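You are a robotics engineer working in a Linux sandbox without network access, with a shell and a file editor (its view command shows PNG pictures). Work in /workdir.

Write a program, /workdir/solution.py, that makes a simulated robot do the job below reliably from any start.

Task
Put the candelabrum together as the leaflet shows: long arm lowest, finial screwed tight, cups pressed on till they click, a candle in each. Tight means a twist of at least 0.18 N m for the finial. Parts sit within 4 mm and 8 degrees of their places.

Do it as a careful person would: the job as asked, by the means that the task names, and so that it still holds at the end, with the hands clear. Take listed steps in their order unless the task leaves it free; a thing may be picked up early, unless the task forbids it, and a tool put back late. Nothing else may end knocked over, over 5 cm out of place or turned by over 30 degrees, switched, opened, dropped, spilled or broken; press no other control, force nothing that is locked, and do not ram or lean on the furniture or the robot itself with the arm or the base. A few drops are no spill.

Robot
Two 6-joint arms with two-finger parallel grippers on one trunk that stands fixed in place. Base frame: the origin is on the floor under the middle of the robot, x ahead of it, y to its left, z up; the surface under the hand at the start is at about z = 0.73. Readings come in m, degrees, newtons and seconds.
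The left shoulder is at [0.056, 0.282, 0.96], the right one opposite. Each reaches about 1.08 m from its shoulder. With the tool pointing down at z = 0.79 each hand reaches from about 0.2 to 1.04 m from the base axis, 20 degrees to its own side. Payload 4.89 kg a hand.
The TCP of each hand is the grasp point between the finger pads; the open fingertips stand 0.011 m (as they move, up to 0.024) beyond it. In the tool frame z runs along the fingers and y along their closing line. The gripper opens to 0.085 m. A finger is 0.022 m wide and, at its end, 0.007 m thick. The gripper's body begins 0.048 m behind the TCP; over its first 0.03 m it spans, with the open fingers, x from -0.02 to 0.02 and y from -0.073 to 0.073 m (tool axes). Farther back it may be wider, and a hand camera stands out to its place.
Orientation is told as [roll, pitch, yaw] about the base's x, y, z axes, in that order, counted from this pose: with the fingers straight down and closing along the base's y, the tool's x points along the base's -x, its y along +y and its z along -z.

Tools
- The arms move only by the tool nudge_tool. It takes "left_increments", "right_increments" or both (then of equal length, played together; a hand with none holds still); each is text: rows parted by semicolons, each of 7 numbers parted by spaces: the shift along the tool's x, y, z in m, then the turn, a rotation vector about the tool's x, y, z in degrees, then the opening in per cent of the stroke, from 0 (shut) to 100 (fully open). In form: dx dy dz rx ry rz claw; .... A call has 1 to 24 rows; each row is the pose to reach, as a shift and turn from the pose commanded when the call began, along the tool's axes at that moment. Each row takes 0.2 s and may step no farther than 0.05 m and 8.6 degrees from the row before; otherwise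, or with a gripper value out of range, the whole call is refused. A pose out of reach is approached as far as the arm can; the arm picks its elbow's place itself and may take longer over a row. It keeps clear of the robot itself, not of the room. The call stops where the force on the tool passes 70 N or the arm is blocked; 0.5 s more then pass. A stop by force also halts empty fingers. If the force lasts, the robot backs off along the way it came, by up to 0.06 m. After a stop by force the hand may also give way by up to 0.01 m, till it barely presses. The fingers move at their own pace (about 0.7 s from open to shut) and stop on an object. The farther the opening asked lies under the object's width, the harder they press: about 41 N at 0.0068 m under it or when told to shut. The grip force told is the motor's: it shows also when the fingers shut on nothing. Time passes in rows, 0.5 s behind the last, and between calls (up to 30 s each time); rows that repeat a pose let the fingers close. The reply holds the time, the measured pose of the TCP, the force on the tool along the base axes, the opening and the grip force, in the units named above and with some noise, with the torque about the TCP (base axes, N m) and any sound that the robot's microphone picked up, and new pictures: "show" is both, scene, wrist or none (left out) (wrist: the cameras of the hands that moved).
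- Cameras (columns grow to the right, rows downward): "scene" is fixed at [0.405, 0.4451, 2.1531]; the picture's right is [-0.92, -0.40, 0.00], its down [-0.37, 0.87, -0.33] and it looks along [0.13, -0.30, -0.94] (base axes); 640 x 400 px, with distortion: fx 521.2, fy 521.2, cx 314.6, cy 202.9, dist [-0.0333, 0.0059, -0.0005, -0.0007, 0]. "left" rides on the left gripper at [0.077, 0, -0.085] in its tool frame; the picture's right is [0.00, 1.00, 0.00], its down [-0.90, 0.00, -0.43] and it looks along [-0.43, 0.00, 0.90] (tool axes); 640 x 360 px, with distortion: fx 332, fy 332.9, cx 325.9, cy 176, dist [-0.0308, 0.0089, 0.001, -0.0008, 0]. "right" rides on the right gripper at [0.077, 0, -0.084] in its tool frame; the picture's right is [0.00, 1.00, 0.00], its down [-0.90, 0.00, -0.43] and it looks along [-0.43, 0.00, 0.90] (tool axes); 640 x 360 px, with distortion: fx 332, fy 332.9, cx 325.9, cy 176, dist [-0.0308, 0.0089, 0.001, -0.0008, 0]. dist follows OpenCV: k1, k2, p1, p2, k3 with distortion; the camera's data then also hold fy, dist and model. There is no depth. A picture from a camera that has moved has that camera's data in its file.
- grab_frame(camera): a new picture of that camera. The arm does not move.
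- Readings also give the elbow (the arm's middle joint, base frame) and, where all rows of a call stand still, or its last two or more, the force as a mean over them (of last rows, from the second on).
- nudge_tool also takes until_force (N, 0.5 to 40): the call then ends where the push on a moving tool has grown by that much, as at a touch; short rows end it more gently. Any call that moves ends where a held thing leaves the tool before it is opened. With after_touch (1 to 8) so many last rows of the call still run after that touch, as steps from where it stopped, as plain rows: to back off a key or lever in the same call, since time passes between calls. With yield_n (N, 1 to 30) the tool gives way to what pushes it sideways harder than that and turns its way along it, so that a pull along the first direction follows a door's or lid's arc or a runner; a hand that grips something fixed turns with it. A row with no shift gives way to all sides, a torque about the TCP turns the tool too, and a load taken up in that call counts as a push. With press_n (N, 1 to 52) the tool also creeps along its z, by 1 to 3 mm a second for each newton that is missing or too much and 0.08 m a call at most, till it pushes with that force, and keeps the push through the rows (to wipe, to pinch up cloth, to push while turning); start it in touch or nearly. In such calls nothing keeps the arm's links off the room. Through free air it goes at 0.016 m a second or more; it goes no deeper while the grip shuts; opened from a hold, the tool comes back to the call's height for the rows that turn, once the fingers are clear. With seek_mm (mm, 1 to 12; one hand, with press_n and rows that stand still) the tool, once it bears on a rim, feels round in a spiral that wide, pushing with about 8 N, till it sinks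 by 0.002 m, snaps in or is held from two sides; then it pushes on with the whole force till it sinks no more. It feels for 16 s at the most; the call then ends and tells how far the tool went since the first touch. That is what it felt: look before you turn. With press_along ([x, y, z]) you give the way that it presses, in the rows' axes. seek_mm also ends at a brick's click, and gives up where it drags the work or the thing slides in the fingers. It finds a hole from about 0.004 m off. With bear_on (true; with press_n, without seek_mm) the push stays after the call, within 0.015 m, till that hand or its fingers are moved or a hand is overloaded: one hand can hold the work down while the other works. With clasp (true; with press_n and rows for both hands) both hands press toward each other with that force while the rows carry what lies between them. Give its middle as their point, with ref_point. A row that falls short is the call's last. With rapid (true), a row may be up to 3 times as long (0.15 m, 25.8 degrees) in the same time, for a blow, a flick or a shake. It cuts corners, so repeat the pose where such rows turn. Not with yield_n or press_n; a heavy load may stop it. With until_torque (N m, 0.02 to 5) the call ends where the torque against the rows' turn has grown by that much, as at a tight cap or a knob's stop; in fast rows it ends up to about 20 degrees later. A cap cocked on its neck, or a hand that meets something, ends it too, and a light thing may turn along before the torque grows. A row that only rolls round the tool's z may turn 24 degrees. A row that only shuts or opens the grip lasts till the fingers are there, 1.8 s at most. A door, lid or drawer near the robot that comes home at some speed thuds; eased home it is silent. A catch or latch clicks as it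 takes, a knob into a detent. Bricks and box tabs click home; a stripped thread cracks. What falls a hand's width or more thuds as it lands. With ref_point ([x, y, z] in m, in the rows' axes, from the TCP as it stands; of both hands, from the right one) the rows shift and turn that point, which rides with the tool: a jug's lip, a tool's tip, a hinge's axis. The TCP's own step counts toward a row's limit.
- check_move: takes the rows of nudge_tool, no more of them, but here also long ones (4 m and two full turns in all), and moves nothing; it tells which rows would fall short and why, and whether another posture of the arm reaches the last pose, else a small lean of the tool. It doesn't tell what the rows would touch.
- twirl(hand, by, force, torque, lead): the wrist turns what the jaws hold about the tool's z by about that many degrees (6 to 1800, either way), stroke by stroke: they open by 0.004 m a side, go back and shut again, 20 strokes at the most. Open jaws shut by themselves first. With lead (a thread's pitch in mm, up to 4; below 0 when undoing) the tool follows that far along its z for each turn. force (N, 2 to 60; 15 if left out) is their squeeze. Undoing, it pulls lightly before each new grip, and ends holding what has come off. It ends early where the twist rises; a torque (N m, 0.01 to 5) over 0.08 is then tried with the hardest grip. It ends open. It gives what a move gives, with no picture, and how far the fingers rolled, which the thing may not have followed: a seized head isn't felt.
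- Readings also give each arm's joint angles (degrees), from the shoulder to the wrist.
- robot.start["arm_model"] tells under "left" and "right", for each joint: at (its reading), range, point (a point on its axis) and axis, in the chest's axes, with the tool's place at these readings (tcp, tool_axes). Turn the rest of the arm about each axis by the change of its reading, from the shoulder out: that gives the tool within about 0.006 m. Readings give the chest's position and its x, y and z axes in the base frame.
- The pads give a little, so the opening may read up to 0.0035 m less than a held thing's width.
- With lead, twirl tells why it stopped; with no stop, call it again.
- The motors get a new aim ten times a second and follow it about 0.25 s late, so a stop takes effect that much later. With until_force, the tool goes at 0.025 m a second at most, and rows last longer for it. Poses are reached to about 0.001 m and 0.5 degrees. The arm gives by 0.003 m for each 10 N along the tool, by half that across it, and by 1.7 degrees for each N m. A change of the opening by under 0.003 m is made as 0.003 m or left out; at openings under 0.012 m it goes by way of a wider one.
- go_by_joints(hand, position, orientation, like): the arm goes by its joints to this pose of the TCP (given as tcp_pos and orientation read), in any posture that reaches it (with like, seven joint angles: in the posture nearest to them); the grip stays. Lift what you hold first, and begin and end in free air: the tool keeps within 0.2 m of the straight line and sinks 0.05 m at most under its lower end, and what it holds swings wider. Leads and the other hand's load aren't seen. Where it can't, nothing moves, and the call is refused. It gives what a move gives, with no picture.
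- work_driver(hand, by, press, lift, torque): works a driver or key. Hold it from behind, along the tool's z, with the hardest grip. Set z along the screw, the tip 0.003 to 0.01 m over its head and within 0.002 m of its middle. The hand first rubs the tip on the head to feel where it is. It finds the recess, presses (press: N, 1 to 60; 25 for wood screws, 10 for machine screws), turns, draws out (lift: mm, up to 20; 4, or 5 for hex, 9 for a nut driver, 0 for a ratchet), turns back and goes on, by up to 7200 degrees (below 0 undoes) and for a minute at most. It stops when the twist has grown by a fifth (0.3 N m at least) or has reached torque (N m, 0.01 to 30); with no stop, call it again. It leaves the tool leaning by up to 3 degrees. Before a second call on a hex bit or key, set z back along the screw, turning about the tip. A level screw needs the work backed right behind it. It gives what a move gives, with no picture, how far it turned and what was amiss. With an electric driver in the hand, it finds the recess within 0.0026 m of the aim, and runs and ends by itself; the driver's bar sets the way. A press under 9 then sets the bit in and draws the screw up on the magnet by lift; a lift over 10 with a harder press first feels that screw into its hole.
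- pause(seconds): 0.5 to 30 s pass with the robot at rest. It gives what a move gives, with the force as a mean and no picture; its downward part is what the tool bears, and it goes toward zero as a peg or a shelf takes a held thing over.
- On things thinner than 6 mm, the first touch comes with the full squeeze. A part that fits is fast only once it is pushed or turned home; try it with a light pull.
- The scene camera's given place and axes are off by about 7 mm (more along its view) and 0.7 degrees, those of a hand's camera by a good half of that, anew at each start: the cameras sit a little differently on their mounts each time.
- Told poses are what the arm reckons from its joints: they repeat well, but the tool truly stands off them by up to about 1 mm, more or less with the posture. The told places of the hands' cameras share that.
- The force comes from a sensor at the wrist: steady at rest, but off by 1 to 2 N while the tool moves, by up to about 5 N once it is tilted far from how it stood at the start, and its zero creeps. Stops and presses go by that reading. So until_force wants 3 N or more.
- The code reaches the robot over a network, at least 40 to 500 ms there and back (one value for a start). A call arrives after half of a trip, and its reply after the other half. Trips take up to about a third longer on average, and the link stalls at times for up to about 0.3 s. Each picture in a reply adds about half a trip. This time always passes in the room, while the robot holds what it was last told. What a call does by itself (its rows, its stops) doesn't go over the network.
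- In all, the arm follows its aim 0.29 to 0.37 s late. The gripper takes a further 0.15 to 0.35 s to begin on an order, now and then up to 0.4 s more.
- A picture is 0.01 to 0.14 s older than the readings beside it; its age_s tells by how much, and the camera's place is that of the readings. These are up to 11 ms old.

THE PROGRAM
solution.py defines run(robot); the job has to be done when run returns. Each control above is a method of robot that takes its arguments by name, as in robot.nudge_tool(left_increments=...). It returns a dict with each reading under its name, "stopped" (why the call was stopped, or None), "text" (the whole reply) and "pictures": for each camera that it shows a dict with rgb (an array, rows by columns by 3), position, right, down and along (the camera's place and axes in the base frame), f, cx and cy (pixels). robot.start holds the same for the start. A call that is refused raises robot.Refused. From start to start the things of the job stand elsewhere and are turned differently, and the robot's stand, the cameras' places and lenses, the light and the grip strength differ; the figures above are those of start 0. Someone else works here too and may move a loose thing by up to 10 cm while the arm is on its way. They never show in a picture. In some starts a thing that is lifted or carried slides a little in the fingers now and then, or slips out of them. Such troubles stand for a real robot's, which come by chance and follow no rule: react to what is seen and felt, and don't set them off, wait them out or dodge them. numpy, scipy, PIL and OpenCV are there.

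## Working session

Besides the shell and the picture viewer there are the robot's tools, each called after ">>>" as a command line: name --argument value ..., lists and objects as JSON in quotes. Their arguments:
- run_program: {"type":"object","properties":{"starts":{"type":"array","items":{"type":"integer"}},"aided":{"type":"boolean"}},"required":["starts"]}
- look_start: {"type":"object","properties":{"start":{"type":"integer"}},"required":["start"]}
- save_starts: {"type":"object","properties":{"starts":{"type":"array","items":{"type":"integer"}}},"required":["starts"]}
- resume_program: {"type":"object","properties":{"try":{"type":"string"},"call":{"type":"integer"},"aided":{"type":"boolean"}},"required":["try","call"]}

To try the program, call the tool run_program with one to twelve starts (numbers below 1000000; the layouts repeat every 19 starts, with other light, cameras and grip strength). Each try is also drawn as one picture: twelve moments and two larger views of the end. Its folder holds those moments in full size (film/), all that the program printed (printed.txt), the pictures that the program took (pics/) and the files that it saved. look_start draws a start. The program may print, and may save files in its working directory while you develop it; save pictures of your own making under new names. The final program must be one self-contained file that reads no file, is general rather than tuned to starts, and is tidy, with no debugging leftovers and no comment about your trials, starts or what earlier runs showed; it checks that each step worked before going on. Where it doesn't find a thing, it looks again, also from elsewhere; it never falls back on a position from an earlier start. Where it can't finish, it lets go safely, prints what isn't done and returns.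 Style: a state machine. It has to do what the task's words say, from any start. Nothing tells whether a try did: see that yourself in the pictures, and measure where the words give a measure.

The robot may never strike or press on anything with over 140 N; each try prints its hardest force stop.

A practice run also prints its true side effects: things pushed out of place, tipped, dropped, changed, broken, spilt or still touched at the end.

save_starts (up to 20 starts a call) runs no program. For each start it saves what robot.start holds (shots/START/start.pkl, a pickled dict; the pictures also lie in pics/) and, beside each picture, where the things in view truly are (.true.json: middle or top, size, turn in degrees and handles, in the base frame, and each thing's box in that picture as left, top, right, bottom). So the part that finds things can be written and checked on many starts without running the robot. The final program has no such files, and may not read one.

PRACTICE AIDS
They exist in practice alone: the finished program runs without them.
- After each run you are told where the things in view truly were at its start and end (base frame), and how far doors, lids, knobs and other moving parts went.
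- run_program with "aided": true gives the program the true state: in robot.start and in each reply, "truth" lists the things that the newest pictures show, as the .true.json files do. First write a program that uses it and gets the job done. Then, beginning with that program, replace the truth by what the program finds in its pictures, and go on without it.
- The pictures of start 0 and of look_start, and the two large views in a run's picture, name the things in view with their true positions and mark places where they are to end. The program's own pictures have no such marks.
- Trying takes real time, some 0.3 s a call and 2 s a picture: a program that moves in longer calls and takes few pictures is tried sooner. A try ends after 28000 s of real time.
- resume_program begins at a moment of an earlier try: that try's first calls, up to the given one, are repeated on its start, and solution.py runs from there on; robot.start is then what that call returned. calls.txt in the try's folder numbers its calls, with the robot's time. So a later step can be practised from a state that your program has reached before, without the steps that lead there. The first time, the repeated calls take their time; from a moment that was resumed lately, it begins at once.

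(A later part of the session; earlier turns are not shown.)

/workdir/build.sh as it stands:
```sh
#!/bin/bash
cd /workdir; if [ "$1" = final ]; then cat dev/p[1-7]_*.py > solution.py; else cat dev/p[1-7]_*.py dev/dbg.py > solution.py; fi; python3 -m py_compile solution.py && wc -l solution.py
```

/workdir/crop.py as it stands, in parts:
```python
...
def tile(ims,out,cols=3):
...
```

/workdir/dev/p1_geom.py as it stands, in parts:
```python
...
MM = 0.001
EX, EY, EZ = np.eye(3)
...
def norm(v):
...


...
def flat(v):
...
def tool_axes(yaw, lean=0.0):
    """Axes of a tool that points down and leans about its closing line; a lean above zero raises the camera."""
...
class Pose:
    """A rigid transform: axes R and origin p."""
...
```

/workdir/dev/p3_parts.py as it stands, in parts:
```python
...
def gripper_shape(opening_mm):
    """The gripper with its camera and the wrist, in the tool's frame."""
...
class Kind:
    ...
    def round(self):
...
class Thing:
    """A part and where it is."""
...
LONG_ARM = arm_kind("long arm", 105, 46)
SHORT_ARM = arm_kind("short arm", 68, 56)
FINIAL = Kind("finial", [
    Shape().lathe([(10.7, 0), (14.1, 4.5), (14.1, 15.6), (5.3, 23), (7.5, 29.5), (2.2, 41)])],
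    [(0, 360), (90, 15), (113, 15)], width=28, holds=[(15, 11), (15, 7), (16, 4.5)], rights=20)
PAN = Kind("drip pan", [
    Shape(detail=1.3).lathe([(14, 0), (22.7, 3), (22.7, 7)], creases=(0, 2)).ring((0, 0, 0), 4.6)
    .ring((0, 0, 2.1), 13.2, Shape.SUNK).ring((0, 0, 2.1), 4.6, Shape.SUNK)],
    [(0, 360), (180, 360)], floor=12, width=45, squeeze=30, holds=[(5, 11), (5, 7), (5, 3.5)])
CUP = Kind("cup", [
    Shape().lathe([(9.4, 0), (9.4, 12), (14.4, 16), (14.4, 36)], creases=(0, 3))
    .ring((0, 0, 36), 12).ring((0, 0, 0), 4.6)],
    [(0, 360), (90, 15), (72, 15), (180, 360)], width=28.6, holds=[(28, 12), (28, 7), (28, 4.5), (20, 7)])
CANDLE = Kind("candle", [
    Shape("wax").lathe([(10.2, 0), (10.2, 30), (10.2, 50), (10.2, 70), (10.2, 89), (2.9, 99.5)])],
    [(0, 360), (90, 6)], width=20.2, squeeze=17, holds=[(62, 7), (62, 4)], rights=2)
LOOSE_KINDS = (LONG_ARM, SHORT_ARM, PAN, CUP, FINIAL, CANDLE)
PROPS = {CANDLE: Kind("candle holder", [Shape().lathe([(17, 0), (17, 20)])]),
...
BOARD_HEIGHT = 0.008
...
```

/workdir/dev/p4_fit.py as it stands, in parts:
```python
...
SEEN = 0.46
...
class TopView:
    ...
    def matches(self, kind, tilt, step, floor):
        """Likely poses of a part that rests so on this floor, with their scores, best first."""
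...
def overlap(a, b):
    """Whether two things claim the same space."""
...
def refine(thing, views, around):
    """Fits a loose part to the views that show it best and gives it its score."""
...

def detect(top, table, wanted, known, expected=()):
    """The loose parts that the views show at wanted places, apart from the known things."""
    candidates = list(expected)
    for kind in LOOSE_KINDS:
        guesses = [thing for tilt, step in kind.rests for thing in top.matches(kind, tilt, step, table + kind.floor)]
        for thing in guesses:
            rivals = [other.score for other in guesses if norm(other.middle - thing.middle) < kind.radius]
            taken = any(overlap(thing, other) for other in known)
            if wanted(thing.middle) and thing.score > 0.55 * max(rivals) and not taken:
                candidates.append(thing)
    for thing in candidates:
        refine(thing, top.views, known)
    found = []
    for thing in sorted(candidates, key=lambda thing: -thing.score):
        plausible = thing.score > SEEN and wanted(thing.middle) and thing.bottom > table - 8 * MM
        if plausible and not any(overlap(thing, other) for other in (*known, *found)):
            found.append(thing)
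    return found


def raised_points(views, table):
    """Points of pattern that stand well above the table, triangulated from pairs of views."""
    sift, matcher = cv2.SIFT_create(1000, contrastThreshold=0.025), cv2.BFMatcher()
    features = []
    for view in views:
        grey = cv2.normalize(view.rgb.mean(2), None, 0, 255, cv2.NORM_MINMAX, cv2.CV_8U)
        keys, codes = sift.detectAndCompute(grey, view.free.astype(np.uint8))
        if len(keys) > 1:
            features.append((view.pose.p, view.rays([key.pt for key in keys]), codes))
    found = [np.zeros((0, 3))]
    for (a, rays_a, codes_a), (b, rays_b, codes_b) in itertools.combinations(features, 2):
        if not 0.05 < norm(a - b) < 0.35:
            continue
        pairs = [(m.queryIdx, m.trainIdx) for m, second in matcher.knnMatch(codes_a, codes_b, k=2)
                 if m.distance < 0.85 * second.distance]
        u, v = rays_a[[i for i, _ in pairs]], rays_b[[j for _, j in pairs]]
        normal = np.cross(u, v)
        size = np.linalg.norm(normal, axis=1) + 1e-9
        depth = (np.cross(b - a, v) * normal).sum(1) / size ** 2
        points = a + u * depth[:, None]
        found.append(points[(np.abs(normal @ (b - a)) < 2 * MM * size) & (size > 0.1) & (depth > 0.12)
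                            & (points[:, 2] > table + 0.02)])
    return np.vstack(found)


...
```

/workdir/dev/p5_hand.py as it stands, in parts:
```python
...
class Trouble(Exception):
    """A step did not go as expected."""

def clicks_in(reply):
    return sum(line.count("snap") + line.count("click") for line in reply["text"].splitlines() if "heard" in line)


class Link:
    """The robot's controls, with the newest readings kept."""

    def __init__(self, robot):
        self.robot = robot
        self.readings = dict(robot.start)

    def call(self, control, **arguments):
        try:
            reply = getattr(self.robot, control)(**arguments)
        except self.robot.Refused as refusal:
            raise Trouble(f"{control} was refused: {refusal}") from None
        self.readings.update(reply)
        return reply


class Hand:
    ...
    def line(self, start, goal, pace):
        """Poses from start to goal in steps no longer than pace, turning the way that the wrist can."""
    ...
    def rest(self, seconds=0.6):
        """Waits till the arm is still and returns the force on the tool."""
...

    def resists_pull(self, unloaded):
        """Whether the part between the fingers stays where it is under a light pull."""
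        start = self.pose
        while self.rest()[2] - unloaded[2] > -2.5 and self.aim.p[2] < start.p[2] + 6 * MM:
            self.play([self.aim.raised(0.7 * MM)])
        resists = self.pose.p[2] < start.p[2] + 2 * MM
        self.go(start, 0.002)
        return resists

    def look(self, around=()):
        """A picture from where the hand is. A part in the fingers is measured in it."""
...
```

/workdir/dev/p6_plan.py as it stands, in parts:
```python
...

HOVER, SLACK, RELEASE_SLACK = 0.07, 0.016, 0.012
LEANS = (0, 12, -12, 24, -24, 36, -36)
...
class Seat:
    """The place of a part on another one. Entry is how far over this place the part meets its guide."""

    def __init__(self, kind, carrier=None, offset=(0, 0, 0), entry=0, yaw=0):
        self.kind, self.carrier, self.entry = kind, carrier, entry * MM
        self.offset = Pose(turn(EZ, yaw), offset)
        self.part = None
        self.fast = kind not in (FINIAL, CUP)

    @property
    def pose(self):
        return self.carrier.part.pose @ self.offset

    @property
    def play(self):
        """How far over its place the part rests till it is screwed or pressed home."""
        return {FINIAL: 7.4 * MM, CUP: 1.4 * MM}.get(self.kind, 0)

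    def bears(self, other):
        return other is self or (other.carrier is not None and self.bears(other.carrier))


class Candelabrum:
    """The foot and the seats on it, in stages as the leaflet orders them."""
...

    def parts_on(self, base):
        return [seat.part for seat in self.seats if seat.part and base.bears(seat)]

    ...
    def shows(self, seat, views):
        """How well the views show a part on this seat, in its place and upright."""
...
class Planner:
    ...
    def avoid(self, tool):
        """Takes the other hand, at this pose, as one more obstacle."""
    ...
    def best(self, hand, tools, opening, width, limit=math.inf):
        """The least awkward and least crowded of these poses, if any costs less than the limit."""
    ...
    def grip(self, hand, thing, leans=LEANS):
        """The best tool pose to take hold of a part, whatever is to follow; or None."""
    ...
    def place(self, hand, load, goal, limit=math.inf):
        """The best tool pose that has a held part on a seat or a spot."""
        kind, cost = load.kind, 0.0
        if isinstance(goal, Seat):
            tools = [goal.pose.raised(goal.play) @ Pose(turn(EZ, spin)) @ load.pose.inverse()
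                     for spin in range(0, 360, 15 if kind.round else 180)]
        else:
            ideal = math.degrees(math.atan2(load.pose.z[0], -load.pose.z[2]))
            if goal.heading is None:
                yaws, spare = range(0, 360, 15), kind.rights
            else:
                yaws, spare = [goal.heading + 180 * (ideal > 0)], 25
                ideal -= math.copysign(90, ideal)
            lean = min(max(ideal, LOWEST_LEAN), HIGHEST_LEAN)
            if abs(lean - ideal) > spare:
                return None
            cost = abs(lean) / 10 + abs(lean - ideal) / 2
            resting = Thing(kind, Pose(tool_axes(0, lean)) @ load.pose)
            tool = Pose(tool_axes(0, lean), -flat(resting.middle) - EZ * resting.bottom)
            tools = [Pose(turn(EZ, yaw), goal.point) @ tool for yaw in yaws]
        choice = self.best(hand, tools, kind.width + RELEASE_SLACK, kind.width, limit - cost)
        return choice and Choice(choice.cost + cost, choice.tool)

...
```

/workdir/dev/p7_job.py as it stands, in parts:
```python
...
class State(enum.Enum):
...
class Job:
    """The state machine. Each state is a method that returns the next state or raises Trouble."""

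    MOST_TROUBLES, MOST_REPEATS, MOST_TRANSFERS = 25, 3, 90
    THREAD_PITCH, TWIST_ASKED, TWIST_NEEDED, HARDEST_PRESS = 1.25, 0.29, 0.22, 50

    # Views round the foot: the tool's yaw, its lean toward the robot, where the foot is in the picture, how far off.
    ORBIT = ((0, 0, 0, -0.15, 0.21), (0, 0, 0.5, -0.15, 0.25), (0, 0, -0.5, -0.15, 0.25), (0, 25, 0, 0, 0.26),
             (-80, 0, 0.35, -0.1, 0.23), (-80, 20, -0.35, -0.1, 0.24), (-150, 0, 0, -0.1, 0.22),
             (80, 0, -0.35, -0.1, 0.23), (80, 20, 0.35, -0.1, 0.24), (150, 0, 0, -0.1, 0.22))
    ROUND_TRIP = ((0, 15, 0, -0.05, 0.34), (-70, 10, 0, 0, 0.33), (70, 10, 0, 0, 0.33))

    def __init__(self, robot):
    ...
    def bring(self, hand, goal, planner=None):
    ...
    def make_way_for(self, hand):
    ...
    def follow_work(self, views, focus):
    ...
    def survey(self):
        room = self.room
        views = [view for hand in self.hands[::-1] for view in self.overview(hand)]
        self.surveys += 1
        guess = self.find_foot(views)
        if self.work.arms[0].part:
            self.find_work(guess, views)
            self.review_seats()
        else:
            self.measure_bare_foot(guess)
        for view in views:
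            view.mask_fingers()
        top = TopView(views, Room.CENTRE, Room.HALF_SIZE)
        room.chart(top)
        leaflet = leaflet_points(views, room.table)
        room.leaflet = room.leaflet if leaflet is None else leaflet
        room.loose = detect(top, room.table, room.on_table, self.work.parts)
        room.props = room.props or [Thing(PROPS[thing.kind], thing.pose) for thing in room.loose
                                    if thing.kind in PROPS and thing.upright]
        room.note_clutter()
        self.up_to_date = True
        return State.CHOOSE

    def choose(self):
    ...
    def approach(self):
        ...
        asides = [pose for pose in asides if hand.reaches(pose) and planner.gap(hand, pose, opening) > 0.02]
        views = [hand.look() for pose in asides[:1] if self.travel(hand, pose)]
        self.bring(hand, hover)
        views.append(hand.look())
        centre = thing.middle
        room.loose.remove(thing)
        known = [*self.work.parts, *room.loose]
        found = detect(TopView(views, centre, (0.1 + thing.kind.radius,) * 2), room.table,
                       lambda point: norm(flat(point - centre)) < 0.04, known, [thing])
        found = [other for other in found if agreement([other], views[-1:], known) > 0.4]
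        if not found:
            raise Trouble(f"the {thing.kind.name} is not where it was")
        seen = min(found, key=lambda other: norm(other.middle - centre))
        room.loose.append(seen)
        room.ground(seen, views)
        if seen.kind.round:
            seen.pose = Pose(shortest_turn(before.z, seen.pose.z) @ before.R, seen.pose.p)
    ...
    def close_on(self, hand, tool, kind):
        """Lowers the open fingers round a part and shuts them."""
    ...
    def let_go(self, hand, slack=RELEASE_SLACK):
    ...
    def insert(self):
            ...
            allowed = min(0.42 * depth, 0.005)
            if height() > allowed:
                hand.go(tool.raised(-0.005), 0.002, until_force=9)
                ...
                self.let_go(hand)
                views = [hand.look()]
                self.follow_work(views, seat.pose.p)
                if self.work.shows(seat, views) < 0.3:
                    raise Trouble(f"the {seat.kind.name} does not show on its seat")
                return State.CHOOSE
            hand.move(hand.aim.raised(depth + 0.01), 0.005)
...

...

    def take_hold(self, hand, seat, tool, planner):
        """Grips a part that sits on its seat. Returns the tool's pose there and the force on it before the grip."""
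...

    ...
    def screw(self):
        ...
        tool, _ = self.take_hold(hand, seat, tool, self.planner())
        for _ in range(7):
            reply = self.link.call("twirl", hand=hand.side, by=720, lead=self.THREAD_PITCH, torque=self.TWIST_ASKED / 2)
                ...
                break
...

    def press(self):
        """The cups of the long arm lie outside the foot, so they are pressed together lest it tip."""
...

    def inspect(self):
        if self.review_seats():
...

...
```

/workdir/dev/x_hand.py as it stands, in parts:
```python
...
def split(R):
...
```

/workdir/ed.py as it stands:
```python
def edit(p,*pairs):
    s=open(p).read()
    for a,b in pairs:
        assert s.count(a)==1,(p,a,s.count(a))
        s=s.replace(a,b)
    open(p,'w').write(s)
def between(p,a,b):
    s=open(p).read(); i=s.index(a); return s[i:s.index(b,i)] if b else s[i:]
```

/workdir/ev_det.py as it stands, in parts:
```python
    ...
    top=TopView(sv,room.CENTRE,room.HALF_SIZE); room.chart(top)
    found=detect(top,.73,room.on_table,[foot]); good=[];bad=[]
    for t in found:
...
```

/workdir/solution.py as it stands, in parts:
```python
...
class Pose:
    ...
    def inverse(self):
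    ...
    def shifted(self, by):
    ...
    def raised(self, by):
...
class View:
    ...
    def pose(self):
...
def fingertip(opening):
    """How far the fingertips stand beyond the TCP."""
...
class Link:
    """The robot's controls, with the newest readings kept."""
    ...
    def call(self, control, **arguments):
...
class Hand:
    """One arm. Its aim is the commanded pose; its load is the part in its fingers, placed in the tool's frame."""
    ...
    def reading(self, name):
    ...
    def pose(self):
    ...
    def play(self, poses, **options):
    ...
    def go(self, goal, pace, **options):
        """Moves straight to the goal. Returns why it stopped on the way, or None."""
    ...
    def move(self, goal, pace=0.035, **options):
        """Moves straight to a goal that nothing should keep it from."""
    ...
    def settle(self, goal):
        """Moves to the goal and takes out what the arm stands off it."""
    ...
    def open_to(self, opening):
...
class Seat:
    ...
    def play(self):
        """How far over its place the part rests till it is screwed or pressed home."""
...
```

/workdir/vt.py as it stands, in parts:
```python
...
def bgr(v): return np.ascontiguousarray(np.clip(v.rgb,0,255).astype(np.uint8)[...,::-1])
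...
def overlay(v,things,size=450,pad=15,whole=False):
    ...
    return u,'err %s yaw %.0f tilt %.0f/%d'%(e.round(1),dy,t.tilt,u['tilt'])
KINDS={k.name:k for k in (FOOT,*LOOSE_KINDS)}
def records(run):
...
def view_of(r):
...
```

```bash
cd /workdir && grep -n -B8 -A4 "TROUBLE" runs/019_start208/log.txt | cut -c1-220 | sed -n 14,60p; echo ======; grep -n -B12 -A6 "TROUBLE" runs/019_start210/log.txt | cut -c1-260 | head -40
```

```text
--
134-   v118 load same 0.97 score 0.89 moved [0.0 0.0 0.0] 0.0 deg err [0.4 -0.4 -0.1] tilt 0/0
135-   v118 follow 0.77 moved [-0.1 -0.0 -0.1] err [0.6 -0.7 -0.4] tilt 0/0 yaw 0.1 0 yaw 0.1  yaw -0.0
136-   touch above goal 5.6 lat [0.5 -0.0] [0.9, 0.2, 0.7]
137-   v119 follow 0.78 moved [0.1 -0.3 -0.4] err [0.6 -0.9 -0.8] tilt 0/0 yaw -0.1  yaw -0.0  yaw -0.1
138-   shows drip pan on 0.81 err [0.0 -0.1 -0.3] tilt 0/0
139-PLAN cup tilt 90 right cost 17.5 [505.6 -331.6 763.6] yaw 58 lean 0 -> ('[520.0 -540.0 729.9]', 150)
140-APPROACH #632 t=1262 cpu=156
141-   v121 seen cup 0.74 [511.4 -323.3 752.4] tilt 91 err [0.4 0.7 0.4] tilt 91/90 -> err [0.4 0.7 0.4] tilt 91/90
142:!! TROUBLE #653 v122 GRASP the fingers shut to 0 mm, which is not the cup's width
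143-RECOVER #653 t=1316 cpu=158
144-SURVEY #656 t=1322 cpu=158
145-   v135 follow 0.77 moved [0.3 -0.1 -0.2] err [0.2 -0.1 -0.3] tilt 0/0 yaw -0.0  yaw -0.0 0 yaw 0.0
146-   v143 follow 0.76 moved [0.1 0.1 -0.4] err [0.2 -0.0 -0.7] tilt 0/0 yaw 0.1 0 yaw 0.1 0 yaw 0.0
--
234-SET_DOWN #1009 t=1923 cpu=207
235-   v184 load same 0.99 score 0.92 moved [0.0 0.0 0.0] 0.0 deg err [0.4 -0.8 1.3] tilt 90/93
236-   touch above goal 10.4 lat [-0.1 0.1] [-0.7, 0.6, -0.7]
237-PLAN cup tilt 90 right cost 12.5 [482.7 -29.7 760.1] yaw 30 lean -36 -> ('[500.0 -180.0 729.9]', None)
238-APPROACH #1019 t=1938 cpu=208
239-   v186 seen cup 0.86 [502.1 -22.7 744.9] tilt 90 err [0.1 0.3 -0.1] tilt 90/90 -> err [0.1 0.3 -0.1] tilt 90/90
240-   v187 load same 0.00 score 0.80 moved [0.3 0.1 -0.2] 0.0 deg err [-0.3 -0.8 0.9] tilt 90/90
241-   >> #1042 nudge_tool ['stopped in row 3 (right hand): the held thing left the tool; the commanded pose is now the measured one']
242:!! TROUBLE #1042 v188 GRASP the cup slipped out of the right hand
243-RECOVER #1042 t=1972 cpu=210
244-SURVEY #1045 t=1977 cpu=210
245-   v205 follow 0.77 moved [0.2 -0.2 0.3] err [0.2 -0.0 0.2] tilt 0/0 yaw 0.3 0 yaw 0.1  yaw -0.0
246-   v211 follow 0.76 moved [0.0 -0.1 -0.5] err [0.2 -0.1 -0.4] tilt 0/0 yaw 0.4 0 yaw 0.1 0 yaw 0.0
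======
216-   v145 seen cup 0.72 [619.4 -499.9 747.8] tilt 0 err [0.4 0.3 0.9] tilt 2/0 -> err [0.4 0.1 -0.2] tilt 0/0
217-   v146 load same 0.00 score 0.81 moved [0.3 -0.0 -0.7] 0.3 deg err [0.1 0.3 0.5] tilt 0/0
218-CARRY #901 t=1678 cpu=132
219-   v147 load same 0.99 score 0.81 moved [0.0 0.0 0.0] 0.0 deg err [-0.1 0.2 0.5] tilt 0/0
220-INSERT #905 t=1685 cpu=132
221-   v148 load same 0.98 score 0.81 moved [0.0 0.0 0.0] 0.0 deg err [-0.3 0.4 0.5] tilt 0/0
222-   v148 follow 0.70 moved [-0.6 -0.4 0.2] err [-0.7 -0.3 0.1] tilt 0/0 yaw -1.0 0 yaw 0.3  yaw -0.5
223-   v149 load same 0.91 score 0.81 moved [0.0 0.0 0.0] 0.0 deg err [-0.0 0.4 0.1] tilt 0/0
224-   v149 follow 0.71 moved [0.1 0.0 0.2] err [-0.6 -0.3 0.4] tilt 0/0 yaw -1.1 0 yaw 0.3  yaw -0.6
225-   touch above goal 4.9 lat [0.3 0.2] [0.2, 0.1, 2.1]
226-   v150 follow 0.70 moved [0.3 0.1 -0.5] err [-0.3 -0.2 -0.1] tilt 0/0 yaw -0.9 0 yaw 0.4  yaw -0.3
227-   shows cup on 0.85 err [-0.1 -0.2 0.4] tilt 0/0
228:!! TROUBLE #922 v151 CHOOSE no cup is in sight
229-RECOVER #922 t=1707 cpu=133
230-SURVEY #925 t=1712 cpu=133
231-   v168 follow 0.72 moved [-0.0 -0.0 -0.3] err [-0.6 -0.1 -0.6] tilt 0/0 yaw -0.9 0 yaw 0.3  yaw -0.1
232-   v174 follow 0.72 moved [-0.1 0.1 -0.2] err [-0.7 0.0 -0.8] tilt 0/0 yaw -0.9 0 yaw 0.3  yaw -0.1
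233-   shows long arm on 0.73 
234-   shows short arm on 0.76 
--
239-   shows drip pan on 0.74 
240-   shows cup on 0.84 
241-   shows cup on 0.84 
242-   shows cup on 0.83 
243-   shows cup EMPTY 0.25 
244-   shows candle EMPTY 0.04 
245-   shows candle EMPTY 0.05 
246-   shows candle EMPTY 0.05 
247-   found [('cup', 0.75, 0), ('candle', 0.74, 1), ('candle', 0.71, 0), ('candle', 0.69, 0), ('candle', 0.68, 0)] table 0.7298 [569.3 -88.0 729.2]
248-PLAN cup tilt 0 right cost 0.9 [479.6 -620.6 769.2] yaw -45 lean 0 -> seat [504.7 -66.9 859.3]
249-APPROACH #1010 t=1839 cpu=149
250-   v176 seen finial 0.69 [479.1 -620.2 771.8] tilt 3 err [-90.9 -532.2 -76.2] tilt 3/0 -> err [-90.9 -532.2 -76.2] tilt 3/0
251:!! TROUBLE #1018 v177 CHOOSE no cup is in sight
252-RECOVER #1018 t=1868 cpu=150
253-SURVEY #1021 t=1876 cpu=150
254-   v190 follow 0.71 moved [-0.0 0.1 -0.1] err [-0.8 -0.1 -0.3] tilt 0/0 yaw -0.9 0 yaw 0.4  yaw -0.1
255-   v198 follow 0.71 moved [0.3 0.2 -0.5] err [-0.5 0.1 -0.9] tilt 0/0 yaw -0.9 0 yaw 0.3  yaw -0.1
256-   shows long arm on 0.72 
257-   shows short arm on 0.74 
--
```

```bash
cd /workdir && grep -n "seen finial" runs/019_start210/log.txt | cut -c1-150; cat > a5.py <<'E'
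from vt import *
R=records('019_start210'); ims=[]
V=[view_of(R[k]) for k in (175,176)]
c=np.array([.479,-.6202,.748])
cup=Thing(CUP,Pose(p=c-EZ*.018)); refine(cup,V,[]); print(cup.score,cup.middle,cup.tilt)
f=[t for t in thing_of_all(R[177])] if 0 else None
fin=Thing(FINIAL,Pose(p=[.4791,-.6202,.7718-.0205])); refine(fin,V,[]); print(fin.score,fin.middle)
for v in V: ims+= [overlay(v,[cup],400,15),overlay(v,[fin],400,15)]
R=records('019_start208')
for k in (121,):
    v=view_of(R[k]); ims.append(cv2.resize(bgr(v),(640,360))[:,120:520])
    print([t for t in v.truth if 'cup' in t['name']])
v=view_of(R[125]);  print([t for t in v.truth if 'cup' in t['name']])
v=view_of(R[186]); ims.append(overlay(v,[t for t in v.loose if t.kind is CUP][-1:],400,60))
v=view_of(R[187]); ims.append(overlay(v,[v.load],400,30))
tile(ims,'v/a.png',4)
E
OMP_NUM_THREADS=1 python a5.py; sed -n 640,654p runs/019_start208/calls.txt
```

```text
38:   v55 seen finial 0.85 [488.9 -222.1 751.4] tilt 89 err [-0.1 -0.1 0.4] tilt 89/90 -> err [-0.1 -0.1 0.4] tilt 89/90
47:   v60 seen finial 0.67 [441.4 -139.3 750.3] tilt 0 err [0.6 -0.2 -0.2] tilt 0/0 -> err [0.4 -0.3 0.3] tilt 0/0
178:   v124 seen finial 0.69 [479.2 -620.5 771.0] tilt 3 err [-90.8 -532.5 -77.0] tilt 3/0 -> err [-90.8 -532.5 -77.0] tilt 3/0
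250:   v176 seen finial 0.69 [479.1 -620.2 771.8] tilt 3 err [-90.9 -532.2 -76.2] tilt 3/0 -> err [-90.9 -532.2 -76.2] tilt 3/0
273:   v200 seen finial 0.69 [478.8 -620.2 771.5] tilt 4 err [-91.2 -532.2 -76.5] tilt 4/0 -> err [-91.2 -532.2 -76.5] tilt 4/0
296:   v226 seen finial 0.68 [478.8 -620.3 771.2] tilt 4 err [-91.2 -532.3 -76.8] tilt 4/0 -> err [-91.2 -532.3 -76.8] tilt 4/0
0.6567708925405535 [ 0.479 -0.62   0.749] 0.28886853203679314
0.6992882970079135 [ 0.479 -0.62   0.773]
[{'name': 'candle cup', 'centre': [0.511, -0.324, 0.752], 'size': [0.029, 0.028, 0.036], 'yaw': -32.0, 'tilt': 90, 'foot_top_z': [0.738, 0.766]}, {'name': 'candle cup', 'centre': [0.578, -0.188, 0.745], 'size': [0.029, 0.028, 0.036], 'yaw': -126.0, 'tilt': 90, 'foot_top_z': [0.727, 0.762]}, {'name': 'candle cup', 'centre': [0.781, -0.266, 0.744], 'size': [0.029, 0.028, 0.036], 'yaw': 15.0, 'tilt': 90, 'foot_top_z': [0.73, 0.758]}, {'name': 'candle cup', 'centre': [0.785, -0.343, 0.744], 'size': [0.029, 0.028, 0.036], 'yaw': -7.0, 'tilt': 90, 'foot_top_z': [0.73, 0.758]}]
[{'name': 'candle cup', 'centre': [0.584, -0.359, 0.753], 'size': [0.029, 0.028, 0.036], 'yaw': 50.0, 'tilt': 90, 'foot_top_z': [0.734, 0.771]}, {'name': 'candle cup', 'centre': [0.578, -0.188, 0.745], 'size': [0.029, 0.028, 0.036], 'yaw': -126.0, 'tilt': 90, 'foot_top_z': [0.727, 0.762]}, {'name': 'candle cup', 'centre': [0.781, -0.266, 0.744], 'size': [0.029, 0.028, 0.036], 'yaw': 15.0, 'tilt': 90, 'foot_top_z': [0.73, 0.758]}, {'name': 'candle cup', 'centre': [0.785, -0.343, 0.744], 'size': [0.029, 0.028, 0.036], 'yaw': -7.0, 'tilt': 90, 'foot_top_z': [0.73, 0.758]}]
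640 1296.0 s nudge_tool
641 1297.3 s pause
642 1297.8 s grab_frame
643 1301.0 s nudge_tool
644 1302.4 s pause
645 1303.6 s nudge_tool
646 1305.0 s pause
647 1308.5 s nudge_tool
648 1309.6 s nudge_tool
649 1311.0 s pause
650 1312.2 s nudge_tool
651 1313.6 s pause
652 1314.8 s nudge_tool
653 1316.5 s nudge_tool
654 1317.6 s nudge_tool
```

View /workdir/v/a.png

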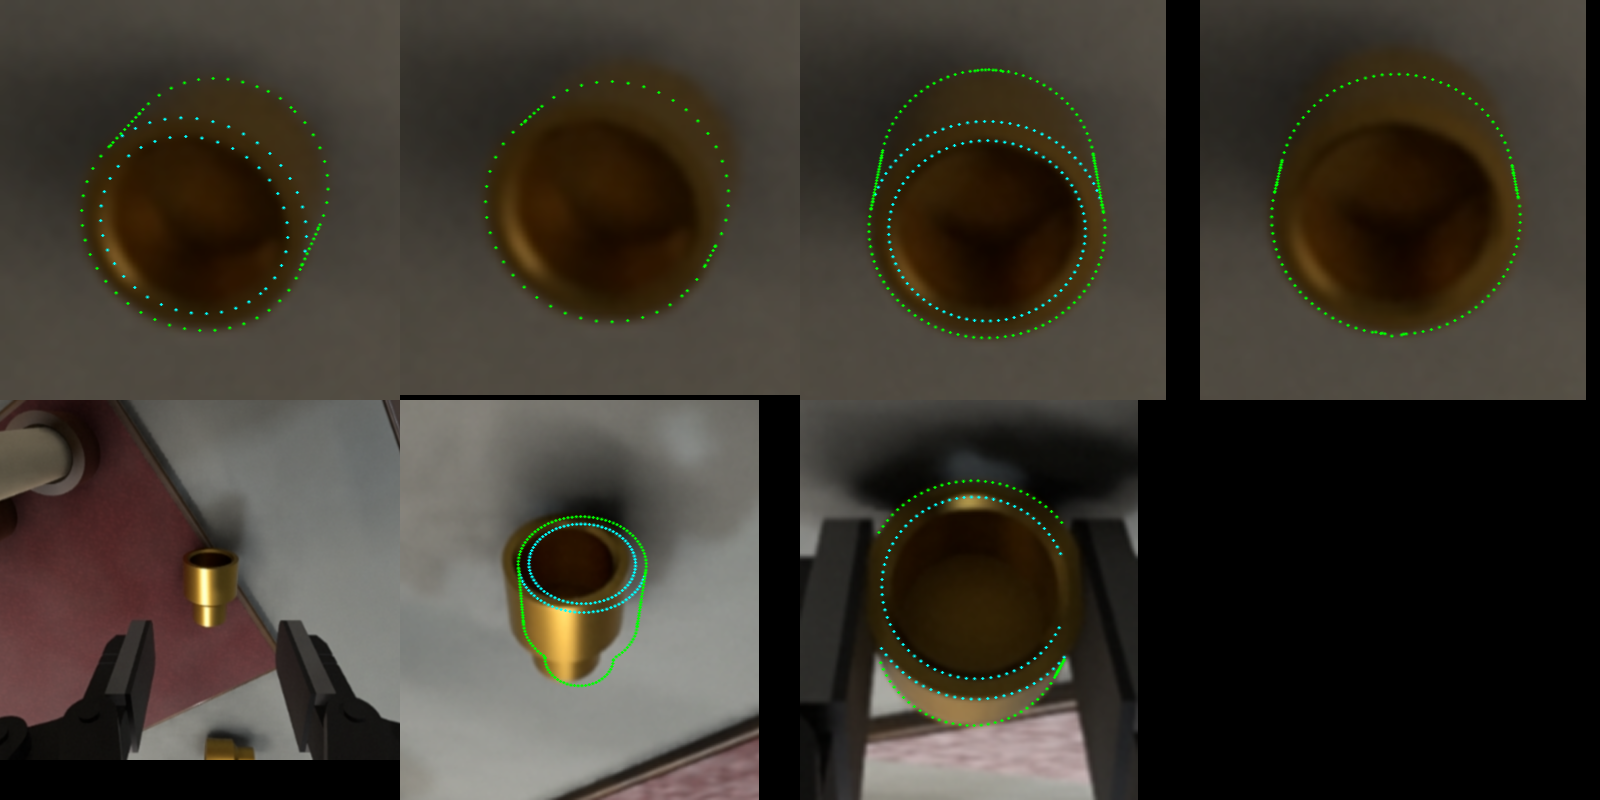

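```bash
cd /workdir && python - <<'E'
from ed import *
edit('dev/p3_parts.py',('LOOSE_KINDS = (LONG_ARM, SHORT_ARM, PAN, CUP, FINIAL, CANDLE)','STOCK = {LONG_ARM: 1, SHORT_ARM: 1, PAN: 4, CUP: 4, FINIAL: 1, CANDLE: 4}'))
edit('dev/p4_fit.py',(between('dev/p4_fit.py','def detect(','def raised_points'),
'''def detect(top, table, wanted, known, stock, expected=()):
    """The loose parts that the views show at wanted places, apart from the known things and no more than in stock."""
    def merit(thing):
        floating = max(thing.bottom - table - thing.kind.floor - BOARD_HEIGHT, 0)
        return thing.score - min(10 * floating, 0.15) + 0.04 * (thing in expected)

    candidates = list(expected)
    for kind in stock:
        guesses = [thing for tilt, step in kind.rests for thing in top.matches(kind, tilt, step, table + kind.floor)]
        for thing in guesses:
            rivals = [other.score for other in guesses if norm(other.middle - thing.middle) < kind.radius]
            taken = any(overlap(thing, other) for other in known)
            if wanted(thing.middle) and thing.score > 0.55 * max(rivals) and not taken:
                candidates.append(thing)
    for thing in candidates:
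        refine(thing, top.views, known)
    found = []
    for thing in sorted(candidates, key=merit, reverse=True):
        plausible = merit(thing) > SEEN and wanted(thing.middle) and thing.bottom > table - 8 * MM
        in_stock = sum(other.kind is thing.kind for other in found) < stock[thing.kind]
        if plausible and in_stock and not any(overlap(thing, other) for other in (*known, *found)):
            found.append(thing)
    return found


'''))
edit('dev/p6_plan.py',('''    def parts_on(self, base):''','''    @property
    def missing(self):
        """How many parts of each kind are still to be put on."""
        return collections.Counter(seat.kind for seat in self.seats if not seat.part)

    def parts_on(self, base):'''),
('''            tool = Pose(tool_axes(0, lean), -flat(resting.middle) - EZ * resting.bottom)
''','''            fingers = gripper_shape(round(kind.width / MM)).hull @ tool_axes(0, lean)[2]
            height = np.clip(1.5 * MM - fingers.min(), -resting.bottom, 4 * MM - resting.bottom)
            tool = Pose(tool_axes(0, lean), EZ * height - flat(resting.middle))
'''))
edit('dev/p7_job.py',('room.on_table, self.work.parts)','room.on_table, self.work.parts, self.work.missing)'),
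('< 0.04, known, [thing])','< 0.04, known, self.work.missing, [thing])'))
edit('dev/p3_parts.py',('STOCK = {LONG_ARM: 1, SHORT_ARM: 1, PAN: 4, CUP: 4, FINIAL: 1, CANDLE: 4}\n',''))
edit('vt.py',("KINDS={k.name","LOOSE_KINDS=(LONG_ARM, SHORT_ARM, PAN, CUP, FINIAL, CANDLE); STOCK=Candelabrum().missing\nKINDS={k.name"))
E
sed -i 's/room.on_table,\[foot\])/room.on_table,[foot],STOCK)/' t14.py ev_det.py; grep -n "detect(" ev_det.py
cat dev/e12.py | head -30; grep -n -A14 "^PRESS" runs/019_start200/log.txt | head -30 | cut -c1-150; grep -n "^PRESS\|snap\|TROUBLE" runs/019_start20[07]/log.txt | cut -c1-150
```

```text
11:    found=detect(top,.73,room.on_table,[foot],STOCK); good=[];bad=[]

def run(robot):
    link=Link(robot); h=Hand(link,'right'); h.opening=h.width
    def truth():
        o=link.call('grab_frame',camera='right'); T={t['name']:t for t in o['truth']}
        return 'fin %.0f foot %.0f tool %.1f'%(T['finial']['yaw'],T['candelabrum foot']['yaw'],h.reading('orientation')[2])
    start=Pose(tool_axes(0),[0.650,-0.060,0.8528])
    h.settle(start); h.open_to(0); out=open('log.txt','w')
    for k in range(40):
        r=h.play([h.aim.stepped([0,0,0,0,0,math.radians(1.5)])]); q=[h.reading('wrist_torque')[2]]; heard=[l for l in r['text'].split('\n') if 'heard' in l]
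        for _ in range(2): h.rest(0.5); q.append(h.reading('wrist_torque')[2])
        print(k,q,truth() if k%2 else '',heard,file=out,flush=True)
        if heard: break
271:PRESS #1066 t=2323 cpu=177
272-   v177 follow 0.79 moved [-0.2 -0.8 -0.6] err [1.0 -1.1 0.1] tilt 0/0 yaw -0.5  yaw -0.4 0 yaw 0.5
273-   shows cup on 0.75 err [0.3 -0.6 0.6] tilt 0/0
274-   v178 follow 0.68 moved [-0.2 0.6 0.5] err [0.8 -0.4 0.7] tilt 0/0 yaw -0.4  yaw -0.3 0 yaw 0.4
275-   shows cup on 0.59 err [-0.3 -0.8 1.2] tilt 0/0
276-     press left z 876.9 aim 875.7 [-2.3, 1.34, 1.53]
277-     press right z 877.6 aim 876.3 [-1.78, 0.24, 5.03]
278-     press left z 876.9 aim 874.2 [-2.82, 1.89, 6.27]
279-     press right z 877.5 aim 874.8 [-2.36, -0.02, 7.53]
280-     press left z 876.9 aim 872.7 [-3.19, 2.3, 8.76]
281-     press right z 877.5 aim 873.3 [-2.75, -0.23, 9.75]
282-     press left z 876.8 aim 871.2 [-3.91, 3.01, 12.9]
283-     press right z 877.4 aim 871.8 [-3.59, -0.7, 14.06]
284-     press left z 876.8 aim 869.7 [-4.15, 3.37, 15.58]
285-     press right z 877.4 aim 870.3 [-3.97, -0.96, 16.33]
--
300:PRESS #1137 t=2457 cpu=178
301-   v179 follow 0.74 moved [0.0 -0.1 0.0] err [-0.2 -0.5 0.7] tilt 0/0 yaw -0.2  yaw -0.1  yaw -0.3
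302-   shows cup on 0.65 err [-0.4 -0.2 1.2] tilt 0/0
303-     press right z 901.7 aim 900.3 [-1.1, 0.22, 2.59]
304-     press right z 901.6 aim 898.8 [-1.65, -0.1, 7.39]
305-     press right z 901.6 aim 897.3 [-2.18, -0.39, 9.7]
306-     press right z 901.5 aim 895.8 [-3.12, -0.86, 13.82]
307-     press right z 901.4 aim 894.3 [-3.73, -1.45, 16.15]
308-     press right z 901.4 aim 892.8 [-4.07, -1.75, 18.28]
309-     press right z 901.3 aim 891.3 [-3.46, -0.72, 22.09]
310-     press right z 901.2 aim 889.8 [-4.21, -1.34, 24.2]
311-     press right z 900.8 aim 888.3 [-3.79, -0.79, 27.33]
312-     press right z 899.7 aim 886.8 [-3.71, -0.61, 28.59]
313-     press right z 898.8 aim 885.3 [-3.58, -0.17, 29.86]
runs/019_start200/log.txt:271:PRESS #1066 t=2323 cpu=177
runs/019_start200/log.txt:296:   >> #1122 nudge_tool ['heard: snap']
runs/019_start200/log.txt:298:   >> #1123 nudge_tool ['heard: snap']
runs/019_start200/log.txt:300:PRESS #1137 t=2457 cpu=178
runs/019_start200/log.txt:317:!! TROUBLE #1197 v180 PRESS a cup did not click home
runs/019_start200/log.txt:338:PRESS #1285 t=2729 cpu=198
runs/019_start200/log.txt:356:!! TROUBLE #1343 v205 PRESS a cup did not click home
runs/019_start200/log.txt:377:PRESS #1426 t=2997 cpu=219
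runs/019_start200/log.txt:396:!! TROUBLE #1485 v228 PRESS a cup did not click home
runs/019_start200/log.txt:417:PRESS #1573 t=3272 cpu=242
runs/019_start200/log.txt:436:!! TROUBLE #1632 v253 PRESS a cup did not click home
runs/019_start207/log.txt:225:PRESS #896 t=1742 cpu=133
runs/019_start207/log.txt:255:   >> #959 nudge_tool ['heard: snap']
runs/019_start207/log.txt:257:!! TROUBLE #1005 v150 PRESS a cup did not click home
runs/019_start207/log.txt:278:PRESS #1098 t=2065 cpu=150
runs/019_start207/log.txt:311:!! TROUBLE #1207 v176 PRESS a cup did not click home
runs/019_start207/log.txt:332:PRESS #1295 t=2390 cpu=167
runs/019_start207/log.txt:360:   >> #1347 nudge_tool ['heard: snap']
runs/019_start207/log.txt:362:   >> #1348 nudge_tool ['heard: snap']
runs/019_start207/log.txt:365:PRESS #1363 t=2518 cpu=168
runs/019_start207/log.txt:374:   >> #1384 nudge_tool ['heard: snap']
runs/019_start207/log.txt:376:PRESS #1390 t=2567 cpu=168
runs/019_start207/log.txt:388:   >> #1412 nudge_tool ['heard: snap']
```

```bash
cd /workdir && cat > dev/e13.py <<'E'

def run(robot):
    link=Link(robot); L,h=Hand(link,'left'),Hand(link,'right'); out=open('log.txt','w')
    for x in (L,h): x.opening=x.width
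    L.move(Pose(L.aim.R,np.r_[L.aim.p[:2],1.08])); L.move(L.home)
    T=link.call('grab_frame',camera='scene')['truth']
    cups=sorted([np.array(t['centre']) for t in T if t['name']=='candle cup'],key=lambda c:-c[2])[:2]
    print(cups,file=out,flush=True)
    for c,opening in zip(cups,(0.018,0.012)):
        h.open_to(opening); top=c+EZ*0.018
        tool=Pose(tool_axes(-20),top+EZ*fingertip(opening))
        h.move(tool.raised(0.15)); h.settle(tool.raised(0.01)); h.go(tool.raised(-0.004),0.002,until_force=4)
        print('touch',(h.pose.p-tool.p)*1000,h.width,file=out,flush=True)
        extra=0
        for k in range(26):
            r=h.play([h.aim.raised(-1.5*MM)]*3); heard=[l for l in r['text'].split('\n') if 'heard' in l or 'stopped' in l]
            print(k,((h.pose.p-tool.p)*1000).round(1),'w %.1f'%(h.width*1000),h.reading('mean force'),h.reading('orientation'),heard,file=out,flush=True)
            if heard: link.call('grab_frame',camera='right')
            if h.reading('mean force')[2]>55: break
        link.call('grab_frame',camera='right')
        h.move(tool.raised(0.005),0.004); h.move(tool.raised(0.15))
        print([t['centre'] for t in link.call('grab_frame',camera='scene')['truth'] if t['name'] in('candle cup','candelabrum foot')],file=out,flush=True)
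E
cat dev/p[1-5]_*.py dev/e13.py > solution.py
```

```text
(no output)
```

>>> resume_program --try "019_start200" --call 1137 --aided true

```text
start 200: the program crashed; ended at 2510 s after 30 calls; force stops 0; side effects: none; picture: runs/020_start200/film.png
truly, at the start (base frame, m): candelabrum foot middle [0.541, -0.075, 0.785], turned -138.0 degrees; long arm middle [0.663, 0.156, 0.761], turned 65.0 degrees; short arm middle [0.543, 0.168, 0.766], turned 60.0 degrees; drip pan middle [0.487, 0.326, 0.751], turned -100.0 degrees; dinner candle middle [0.485, -0.42, 0.788], turned -90.0 degrees; drip pan middle [0.476, 0.261, 0.751], turned -100.0 degrees; dinner candle middle [0.542, -0.42, 0.788], turned -90.0 degrees; drip pan middle [0.464, 0.196, 0.751], turned -100.0 degrees; dinner candle middle [0.599, -0.42, 0.788], turned -90.0 degrees; drip pan middle [0.453, 0.131, 0.751], turned -100.0 degrees; dinner candle middle [0.656, -0.42, 0.788], turned -90.0 degrees; finial middle [0.468, -0.279, 0.751], turned 1.0 degrees; candle cup middle [0.46, -0.339, 0.752], turned -15.0 degrees; candle cup middle [0.584, -0.251, 0.752], turned 31.0 degrees; candle cup middle [0.729, -0.229, 0.744], turned 152.0 degrees; candle cup middle [0.789, -0.359, 0.745], turned 15.0 degrees
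truly, at the end (base frame, m): candelabrum foot middle [0.541, -0.075, 0.785], turned -138.0 degrees; long arm middle [0.541, -0.075, 0.823], turned -48.0 degrees; short arm middle [0.541, -0.075, 0.842], turned 42.0 degrees; drip pan middle [0.591, -0.03, 0.861], turned -179.0 degrees; dinner candle middle [0.485, -0.42, 0.788], turned -90.0 degrees; drip pan middle [0.471, 0.002, 0.837], turned -162.0 degrees; dinner candle middle [0.542, -0.42, 0.788], turned -90.0 degrees; drip pan middle [0.489, -0.12, 0.861], turned -127.0 degrees; dinner candle middle [0.599, -0.42, 0.788], turned -90.0 degrees; drip pan middle [0.611, -0.154, 0.837], turned -128.0 degrees; dinner candle middle [0.656, -0.42, 0.788], turned -90.0 degrees; finial middle [0.541, -0.075, 0.848], turned -112.0 degrees; candle cup middle [0.471, 0.003, 0.854], turned -135.0 degrees; candle cup middle [0.49, -0.121, 0.878], turned 112.0 degrees; candle cup middle [0.611, -0.153, 0.854], turned -140.0 degrees; candle cup middle [0.592, -0.03, 0.879], turned 113.0 degrees
Traceback (most recent call last):
  File "solution.py", line 1098, in run
    h.move(tool.raised(0.005),0.004); h.move(tool.raised(0.15))
    ~~~~~~^^^^^^^^^^^^^^^^^^^^^^^^^^
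  File "solution.py", line 967, in move
    raise Trouble(f"the {self.side} hand did not arrive: {stopped or 'it fell short'}")
<run_path>.Trouble: the right hand did not arrive: stopped in row 8 (right hand): the held thing left the tool; the commanded pose is now the measured one
```

```bash
cd /workdir; cat runs/020_start200/log.txt; ls runs/020_start200/pics
```

```text
[array([ 0.49 , -0.12 ,  0.879]), array([ 0.592, -0.03 ,  0.879])]
touch [-0.2         0.3         0.52680772] 0.0185
0 [-0.1  0.3  0.4] w 18.5 [-1.94, -0.45, 5.47] [-0.1, -0.1, -19.8] []
1 [-0.1  0.3  0.3] w 18.5 [-2.57, -0.72, 8.25] [-0.1, -0.1, -19.8] []
2 [-0.1  0.3  0.3] w 18.5 [-3.1, -0.99, 10.79] [-0.1, -0.1, -19.8] []
3 [0.  0.3 0.2] w 18.5 [-4.02, -1.32, 15.43] [-0.1, -0.1, -19.8] []
4 [0.  0.4 0.1] w 18.5 [-4.57, -1.57, 17.87] [-0.1, -0.2, -19.8] []
5 [0.1 0.4 0. ] w 18.9 [-5.54, -2.03, 22.54] [-0.1, -0.2, -19.8] []
6 [0.1 0.5 0. ] w 18.9 [-6.04, -2.26, 25.08] [-0.2, -0.2, -19.8] []
7 [ 0.2  0.3 -0.1] w 18.9 [-6.51, -2.49, 27.43] [-0.2, -0.2, -19.8] []
8 [ 0.   0.2 -0.9] w 16.0 [-7.98, -4.56, 30.96] [-0.1, 0.1, -19.7] ['heard: snap']
9 [ 0.   0.1 -0.9] w 16.0 [-8.25, -3.9, 34.71] [0.0, 0.1, -19.7] []
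10 [ 0.   0.1 -1. ] w 16.0 [-8.63, -4.04, 37.13] [0.0, 0.1, -19.7] []
11 [ 0.   0.2 -1. ] w 16.4 [-9.53, -4.32, 41.56] [0.0, 0.0, -19.7] []
12 [ 0.1  0.2 -1. ] w 16.4 [-10.02, -4.63, 44.17] [0.0, 0.0, -19.7] []
13 [ 0.1  0.3 -1.1] w 16.4 [-10.87, -4.96, 48.53] [0.0, 0.0, -19.7] []
14 [ 0.1  0.3 -1.1] w 16.8 [-11.45, -5.26, 51.29] [0.0, 0.0, -19.7] []
15 [ 0.1  0.4 -1.1] w 16.8 [-11.93, -5.46, 53.66] [-0.1, 0.0, -19.7] []
16 [ 0.2  0.5 -1.2] w 16.8 [-12.8, -5.74, 58.3] [-0.1, -0.1, -19.7] []
1209_scene.json
1209_scene.png
1226_right.json
1226_right.png
1235_right.json
1235_right.png
```

```bash
cd /workdir && python - <<'E'
from ed import *
p='dev/p7_job.py'
edit(p,(between(p,'    def take_hold(','        for _ in range(7):'),
'''    def handiest(self, seat, hands, choose):
        """The hand, and its pose, that does best by this choice of a pose at a seated part."""
        choices = [(choice, hand) for hand in hands if (choice := choose(hand))]
        if not choices:
            raise Trouble(f"the {seat.kind.name} is out of reach on its seat")
        choice, hand = min(choices, key=lambda pair: pair[0].cost)
        return hand, choice.tool

    def check_seated(self, hand, seat):
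        views = [hand.look()]
        self.follow_work(views, seat.pose.p)
        if self.work.shows(seat, views) < 0.3:
            raise Trouble(f"the {seat.kind.name} does not show on its seat")

    def hover_over(self, hand, seat, tool, opening, planner=None):
        """Brings a hand over this pose at a seated part. Returns the pose as the picture from there corrects it."""
        on_part = seat.part.pose.inverse() @ tool
        hand.open_to(opening)
        self.bring(hand, tool.raised(HOVER), planner)
        self.check_seated(hand, seat)
        return seat.part.pose @ on_part

    def take_hold(self, seat, leans=LEANS):
        """Grips a seated part. Returns the hand, its pose and the force on it before the grip."""
        planner = self.planner(seat.part)
        hand, tool = self.handiest(seat, self.hands, lambda hand: planner.grip(hand, seat.part, leans))
        self.make_way_for(hand)
        tool = self.hover_over(hand, seat, tool, seat.kind.width + SLACK)
        unloaded = hand.rest()
        self.close_on(hand, tool, seat.kind)
        return hand, tool, unloaded

    def screw(self):
        seat = self.work.finial
        hand, tool, _ = self.take_hold(seat, leans=(0,))
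'''),
('''        views = [hand.look()]
        self.follow_work(views, seat.pose.p)
        if self.work.shows(seat, views) < 0.3:
            raise Trouble("the finial is stuck above its seat")
''','''        self.check_seated(hand, seat)
'''),
('''                views = [hand.look()]
                self.follow_work(views, seat.pose.p)
                if self.work.shows(seat, views) < 0.3:
                    raise Trouble(f"the {seat.kind.name} does not show on its seat")
''','''                self.check_seated(hand, seat)
'''),
(between(p,'    def press(self):','    def inspect('),
'''    def touch_rim(self, seat, hands, busy):
        """Sets the fingertips of one of the hands on a cup's rim, clear of the busy ones.

        Returns the hand and the force on it before the touch."""
        planners = self.planner(seat.part), self.planner()
        for planner, other in itertools.product(planners, busy):
            planner.avoid(other.pose)
        place = seat.part.pose(EZ * (CUP.hull[:, 2].max() + fingertip(RIM_OPENING)))
        tools = [Pose(tool_axes(yaw), place) for yaw in range(0, 360, 15)]
        hand, tool = self.handiest(seat, hands, lambda hand: planners[0].best(hand, tools, RIM_OPENING, RIM_OPENING))
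        if not busy:
            self.make_way_for(hand)
        tool = self.hover_over(hand, seat, tool, RIM_OPENING, planners[1])
        hand.settle(tool.raised(0.008))
        unloaded = hand.rest()
        if not hand.go(tool.raised(-0.007), 0.002, until_force=3) or abs(hand.pose.p[2] - tool.p[2]) > 4.5 * MM:
            raise Trouble("the fingers do not meet the cup's rim")
        return hand, unloaded

    def press(self):
        """The cups of the long arm lie outside the foot, so they are pressed together lest it tip."""
        seat = next(seat for seat in self.work.cups if not seat.fast)
        if seat.carrier.kind is LONG_ARM:
            seats = sorted(self.work.cups[:2], key=lambda seat: -seat.pose.p[1])
            candidates = [[hand] for hand in self.hands]
        else:
            seats, candidates = [seat], [self.hands]
        unloaded = {}
        for seat, hands in zip(seats, candidates):
            unloaded.update([self.touch_rim(seat, hands, unloaded)])
        pushes = {hand: hand.rest() - force for hand, force in unloaded.items()}
        rims = {hand: hand.pose.p for hand in pushes}
        clicks = sum(seat.fast for seat in seats)
        while clicks < len(seats) and min(push[2] for push in pushes.values()) < self.HARDEST_PRESS:
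            hand = min(pushes, key=lambda hand: pushes[hand][2])
            clicks += hand.bear_down(pushes[hand])
            pushes[hand] = hand.reading("mean force") - unloaded[hand]
            if norm(hand.pose.p - rims[hand]) > 5 * MM or norm(hand.aim.p - rims[hand]) > 0.04:
                break
        for share, hand in itertools.product((0.3, 0.4, 0.5, 1), pushes):
            hand.play([hand.aim.shifted(share * (hand.pose.p - hand.aim.p))])
        for hand in pushes:
            self.let_go(hand)
        for hand, other in itertools.combinations(pushes, 2):
            planner = self.planner()
            planner.avoid(other.pose)
            self.bring(hand, hand.home, planner)
        for seat in seats:
            seat.fast = seat.fast or clicks >= len(seats) or self.sits_fast(seat)
            if seat.fast:
                seat.part.pose = seat.pose
        if not all(seat.fast for seat in seats):
            raise Trouble("a cup did not click home")
        return State.CHOOSE

    def sits_fast(self, seat):
        hand, _, unloaded = self.take_hold(seat)
        fast = hand.resists_pull(unloaded)
        self.let_go(hand)
        return fast

'''),('HARDEST_PRESS = 1.25, 0.29, 0.22, 50','HARDEST_PRESS = 1.25, 0.29, 0.22, 52'))
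edit('dev/p6_plan.py',('HOVER, SLACK, RELEASE_SLACK = 0.07, 0.016, 0.012','HOVER, SLACK, RELEASE_SLACK, RIM_OPENING = 0.07, 0.016, 0.012, 0.0185'))
edit('dev/p5_hand.py',('''    def resists_pull(self''','''    def bear_down(self, push):
        """Pushes down a step harder and gives way to the sideways part of the push. Returns the clicks heard."""
        reply = self.play([self.aim.shifted(0.1 * MM * flat(push)).raised(-1.5 * MM)] * 3)
        return sum(line.count("snap") + line.count("click") for line in reply["text"].splitlines() if "heard" in line)

    def resists_pull(self'''),
(between('dev/p5_hand.py','def clicks_in','class Link'),''))
E
./build.sh; python -m pyflakes solution.py 2>/dev/null | head; grep -n "mean force" runs/019_start200/pics/*.json | head -2; OMP_NUM_THREADS=1 timeout 560 python ev_det.py 2>&1 | cut -c1-200 | tail -14
```

```text
2031 solution.py
```

```bash
cd /workdir && cat ev_det.py
```

```text
from vt import *
import sys
if os.environ.get('OLD'):
    m0=View.materials
    def mm(self):
        m=m0(self); m['brass or shine']=m['brass']; return m
    View.materials=mm
for s in map(int,sys.argv[1:]):
    V,cams,truth,foot=loadcal(s); sv=[v for v in V if v.tag=='survey']; room=Room(); t0=time.time()
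    top=TopView(sv,room.CENTRE,room.HALF_SIZE); room.chart(top)
    found=detect(top,.73,room.on_table,[foot],STOCK); good=[];bad=[]
    for t in found:
        u,txt=versus(t,truth)
        if u is None or abs(t.tilt-u['tilt'])>12: bad.append((t.kind.name,round(t.score,2),txt))
        else: good.append((t.score,norm(t.middle-u['centre'])*1000,abs(t.tilt-u['tilt']),t.kind.name))
    g=np.array([x[:3] for x in good])
    print(s,len(good),'score min %.2f (%s) mean %.2f  err mean %.2f max %.1f tilt %.1f max %.0f'%(g[:,0].min(),min(good)[3],g[:,0].mean(),g[:,1].mean(),g[:,1].max(),g[:,2].mean(),g[:,2].max()),bad,'%.0fs'%(time.time()-t0),flush=True)
```

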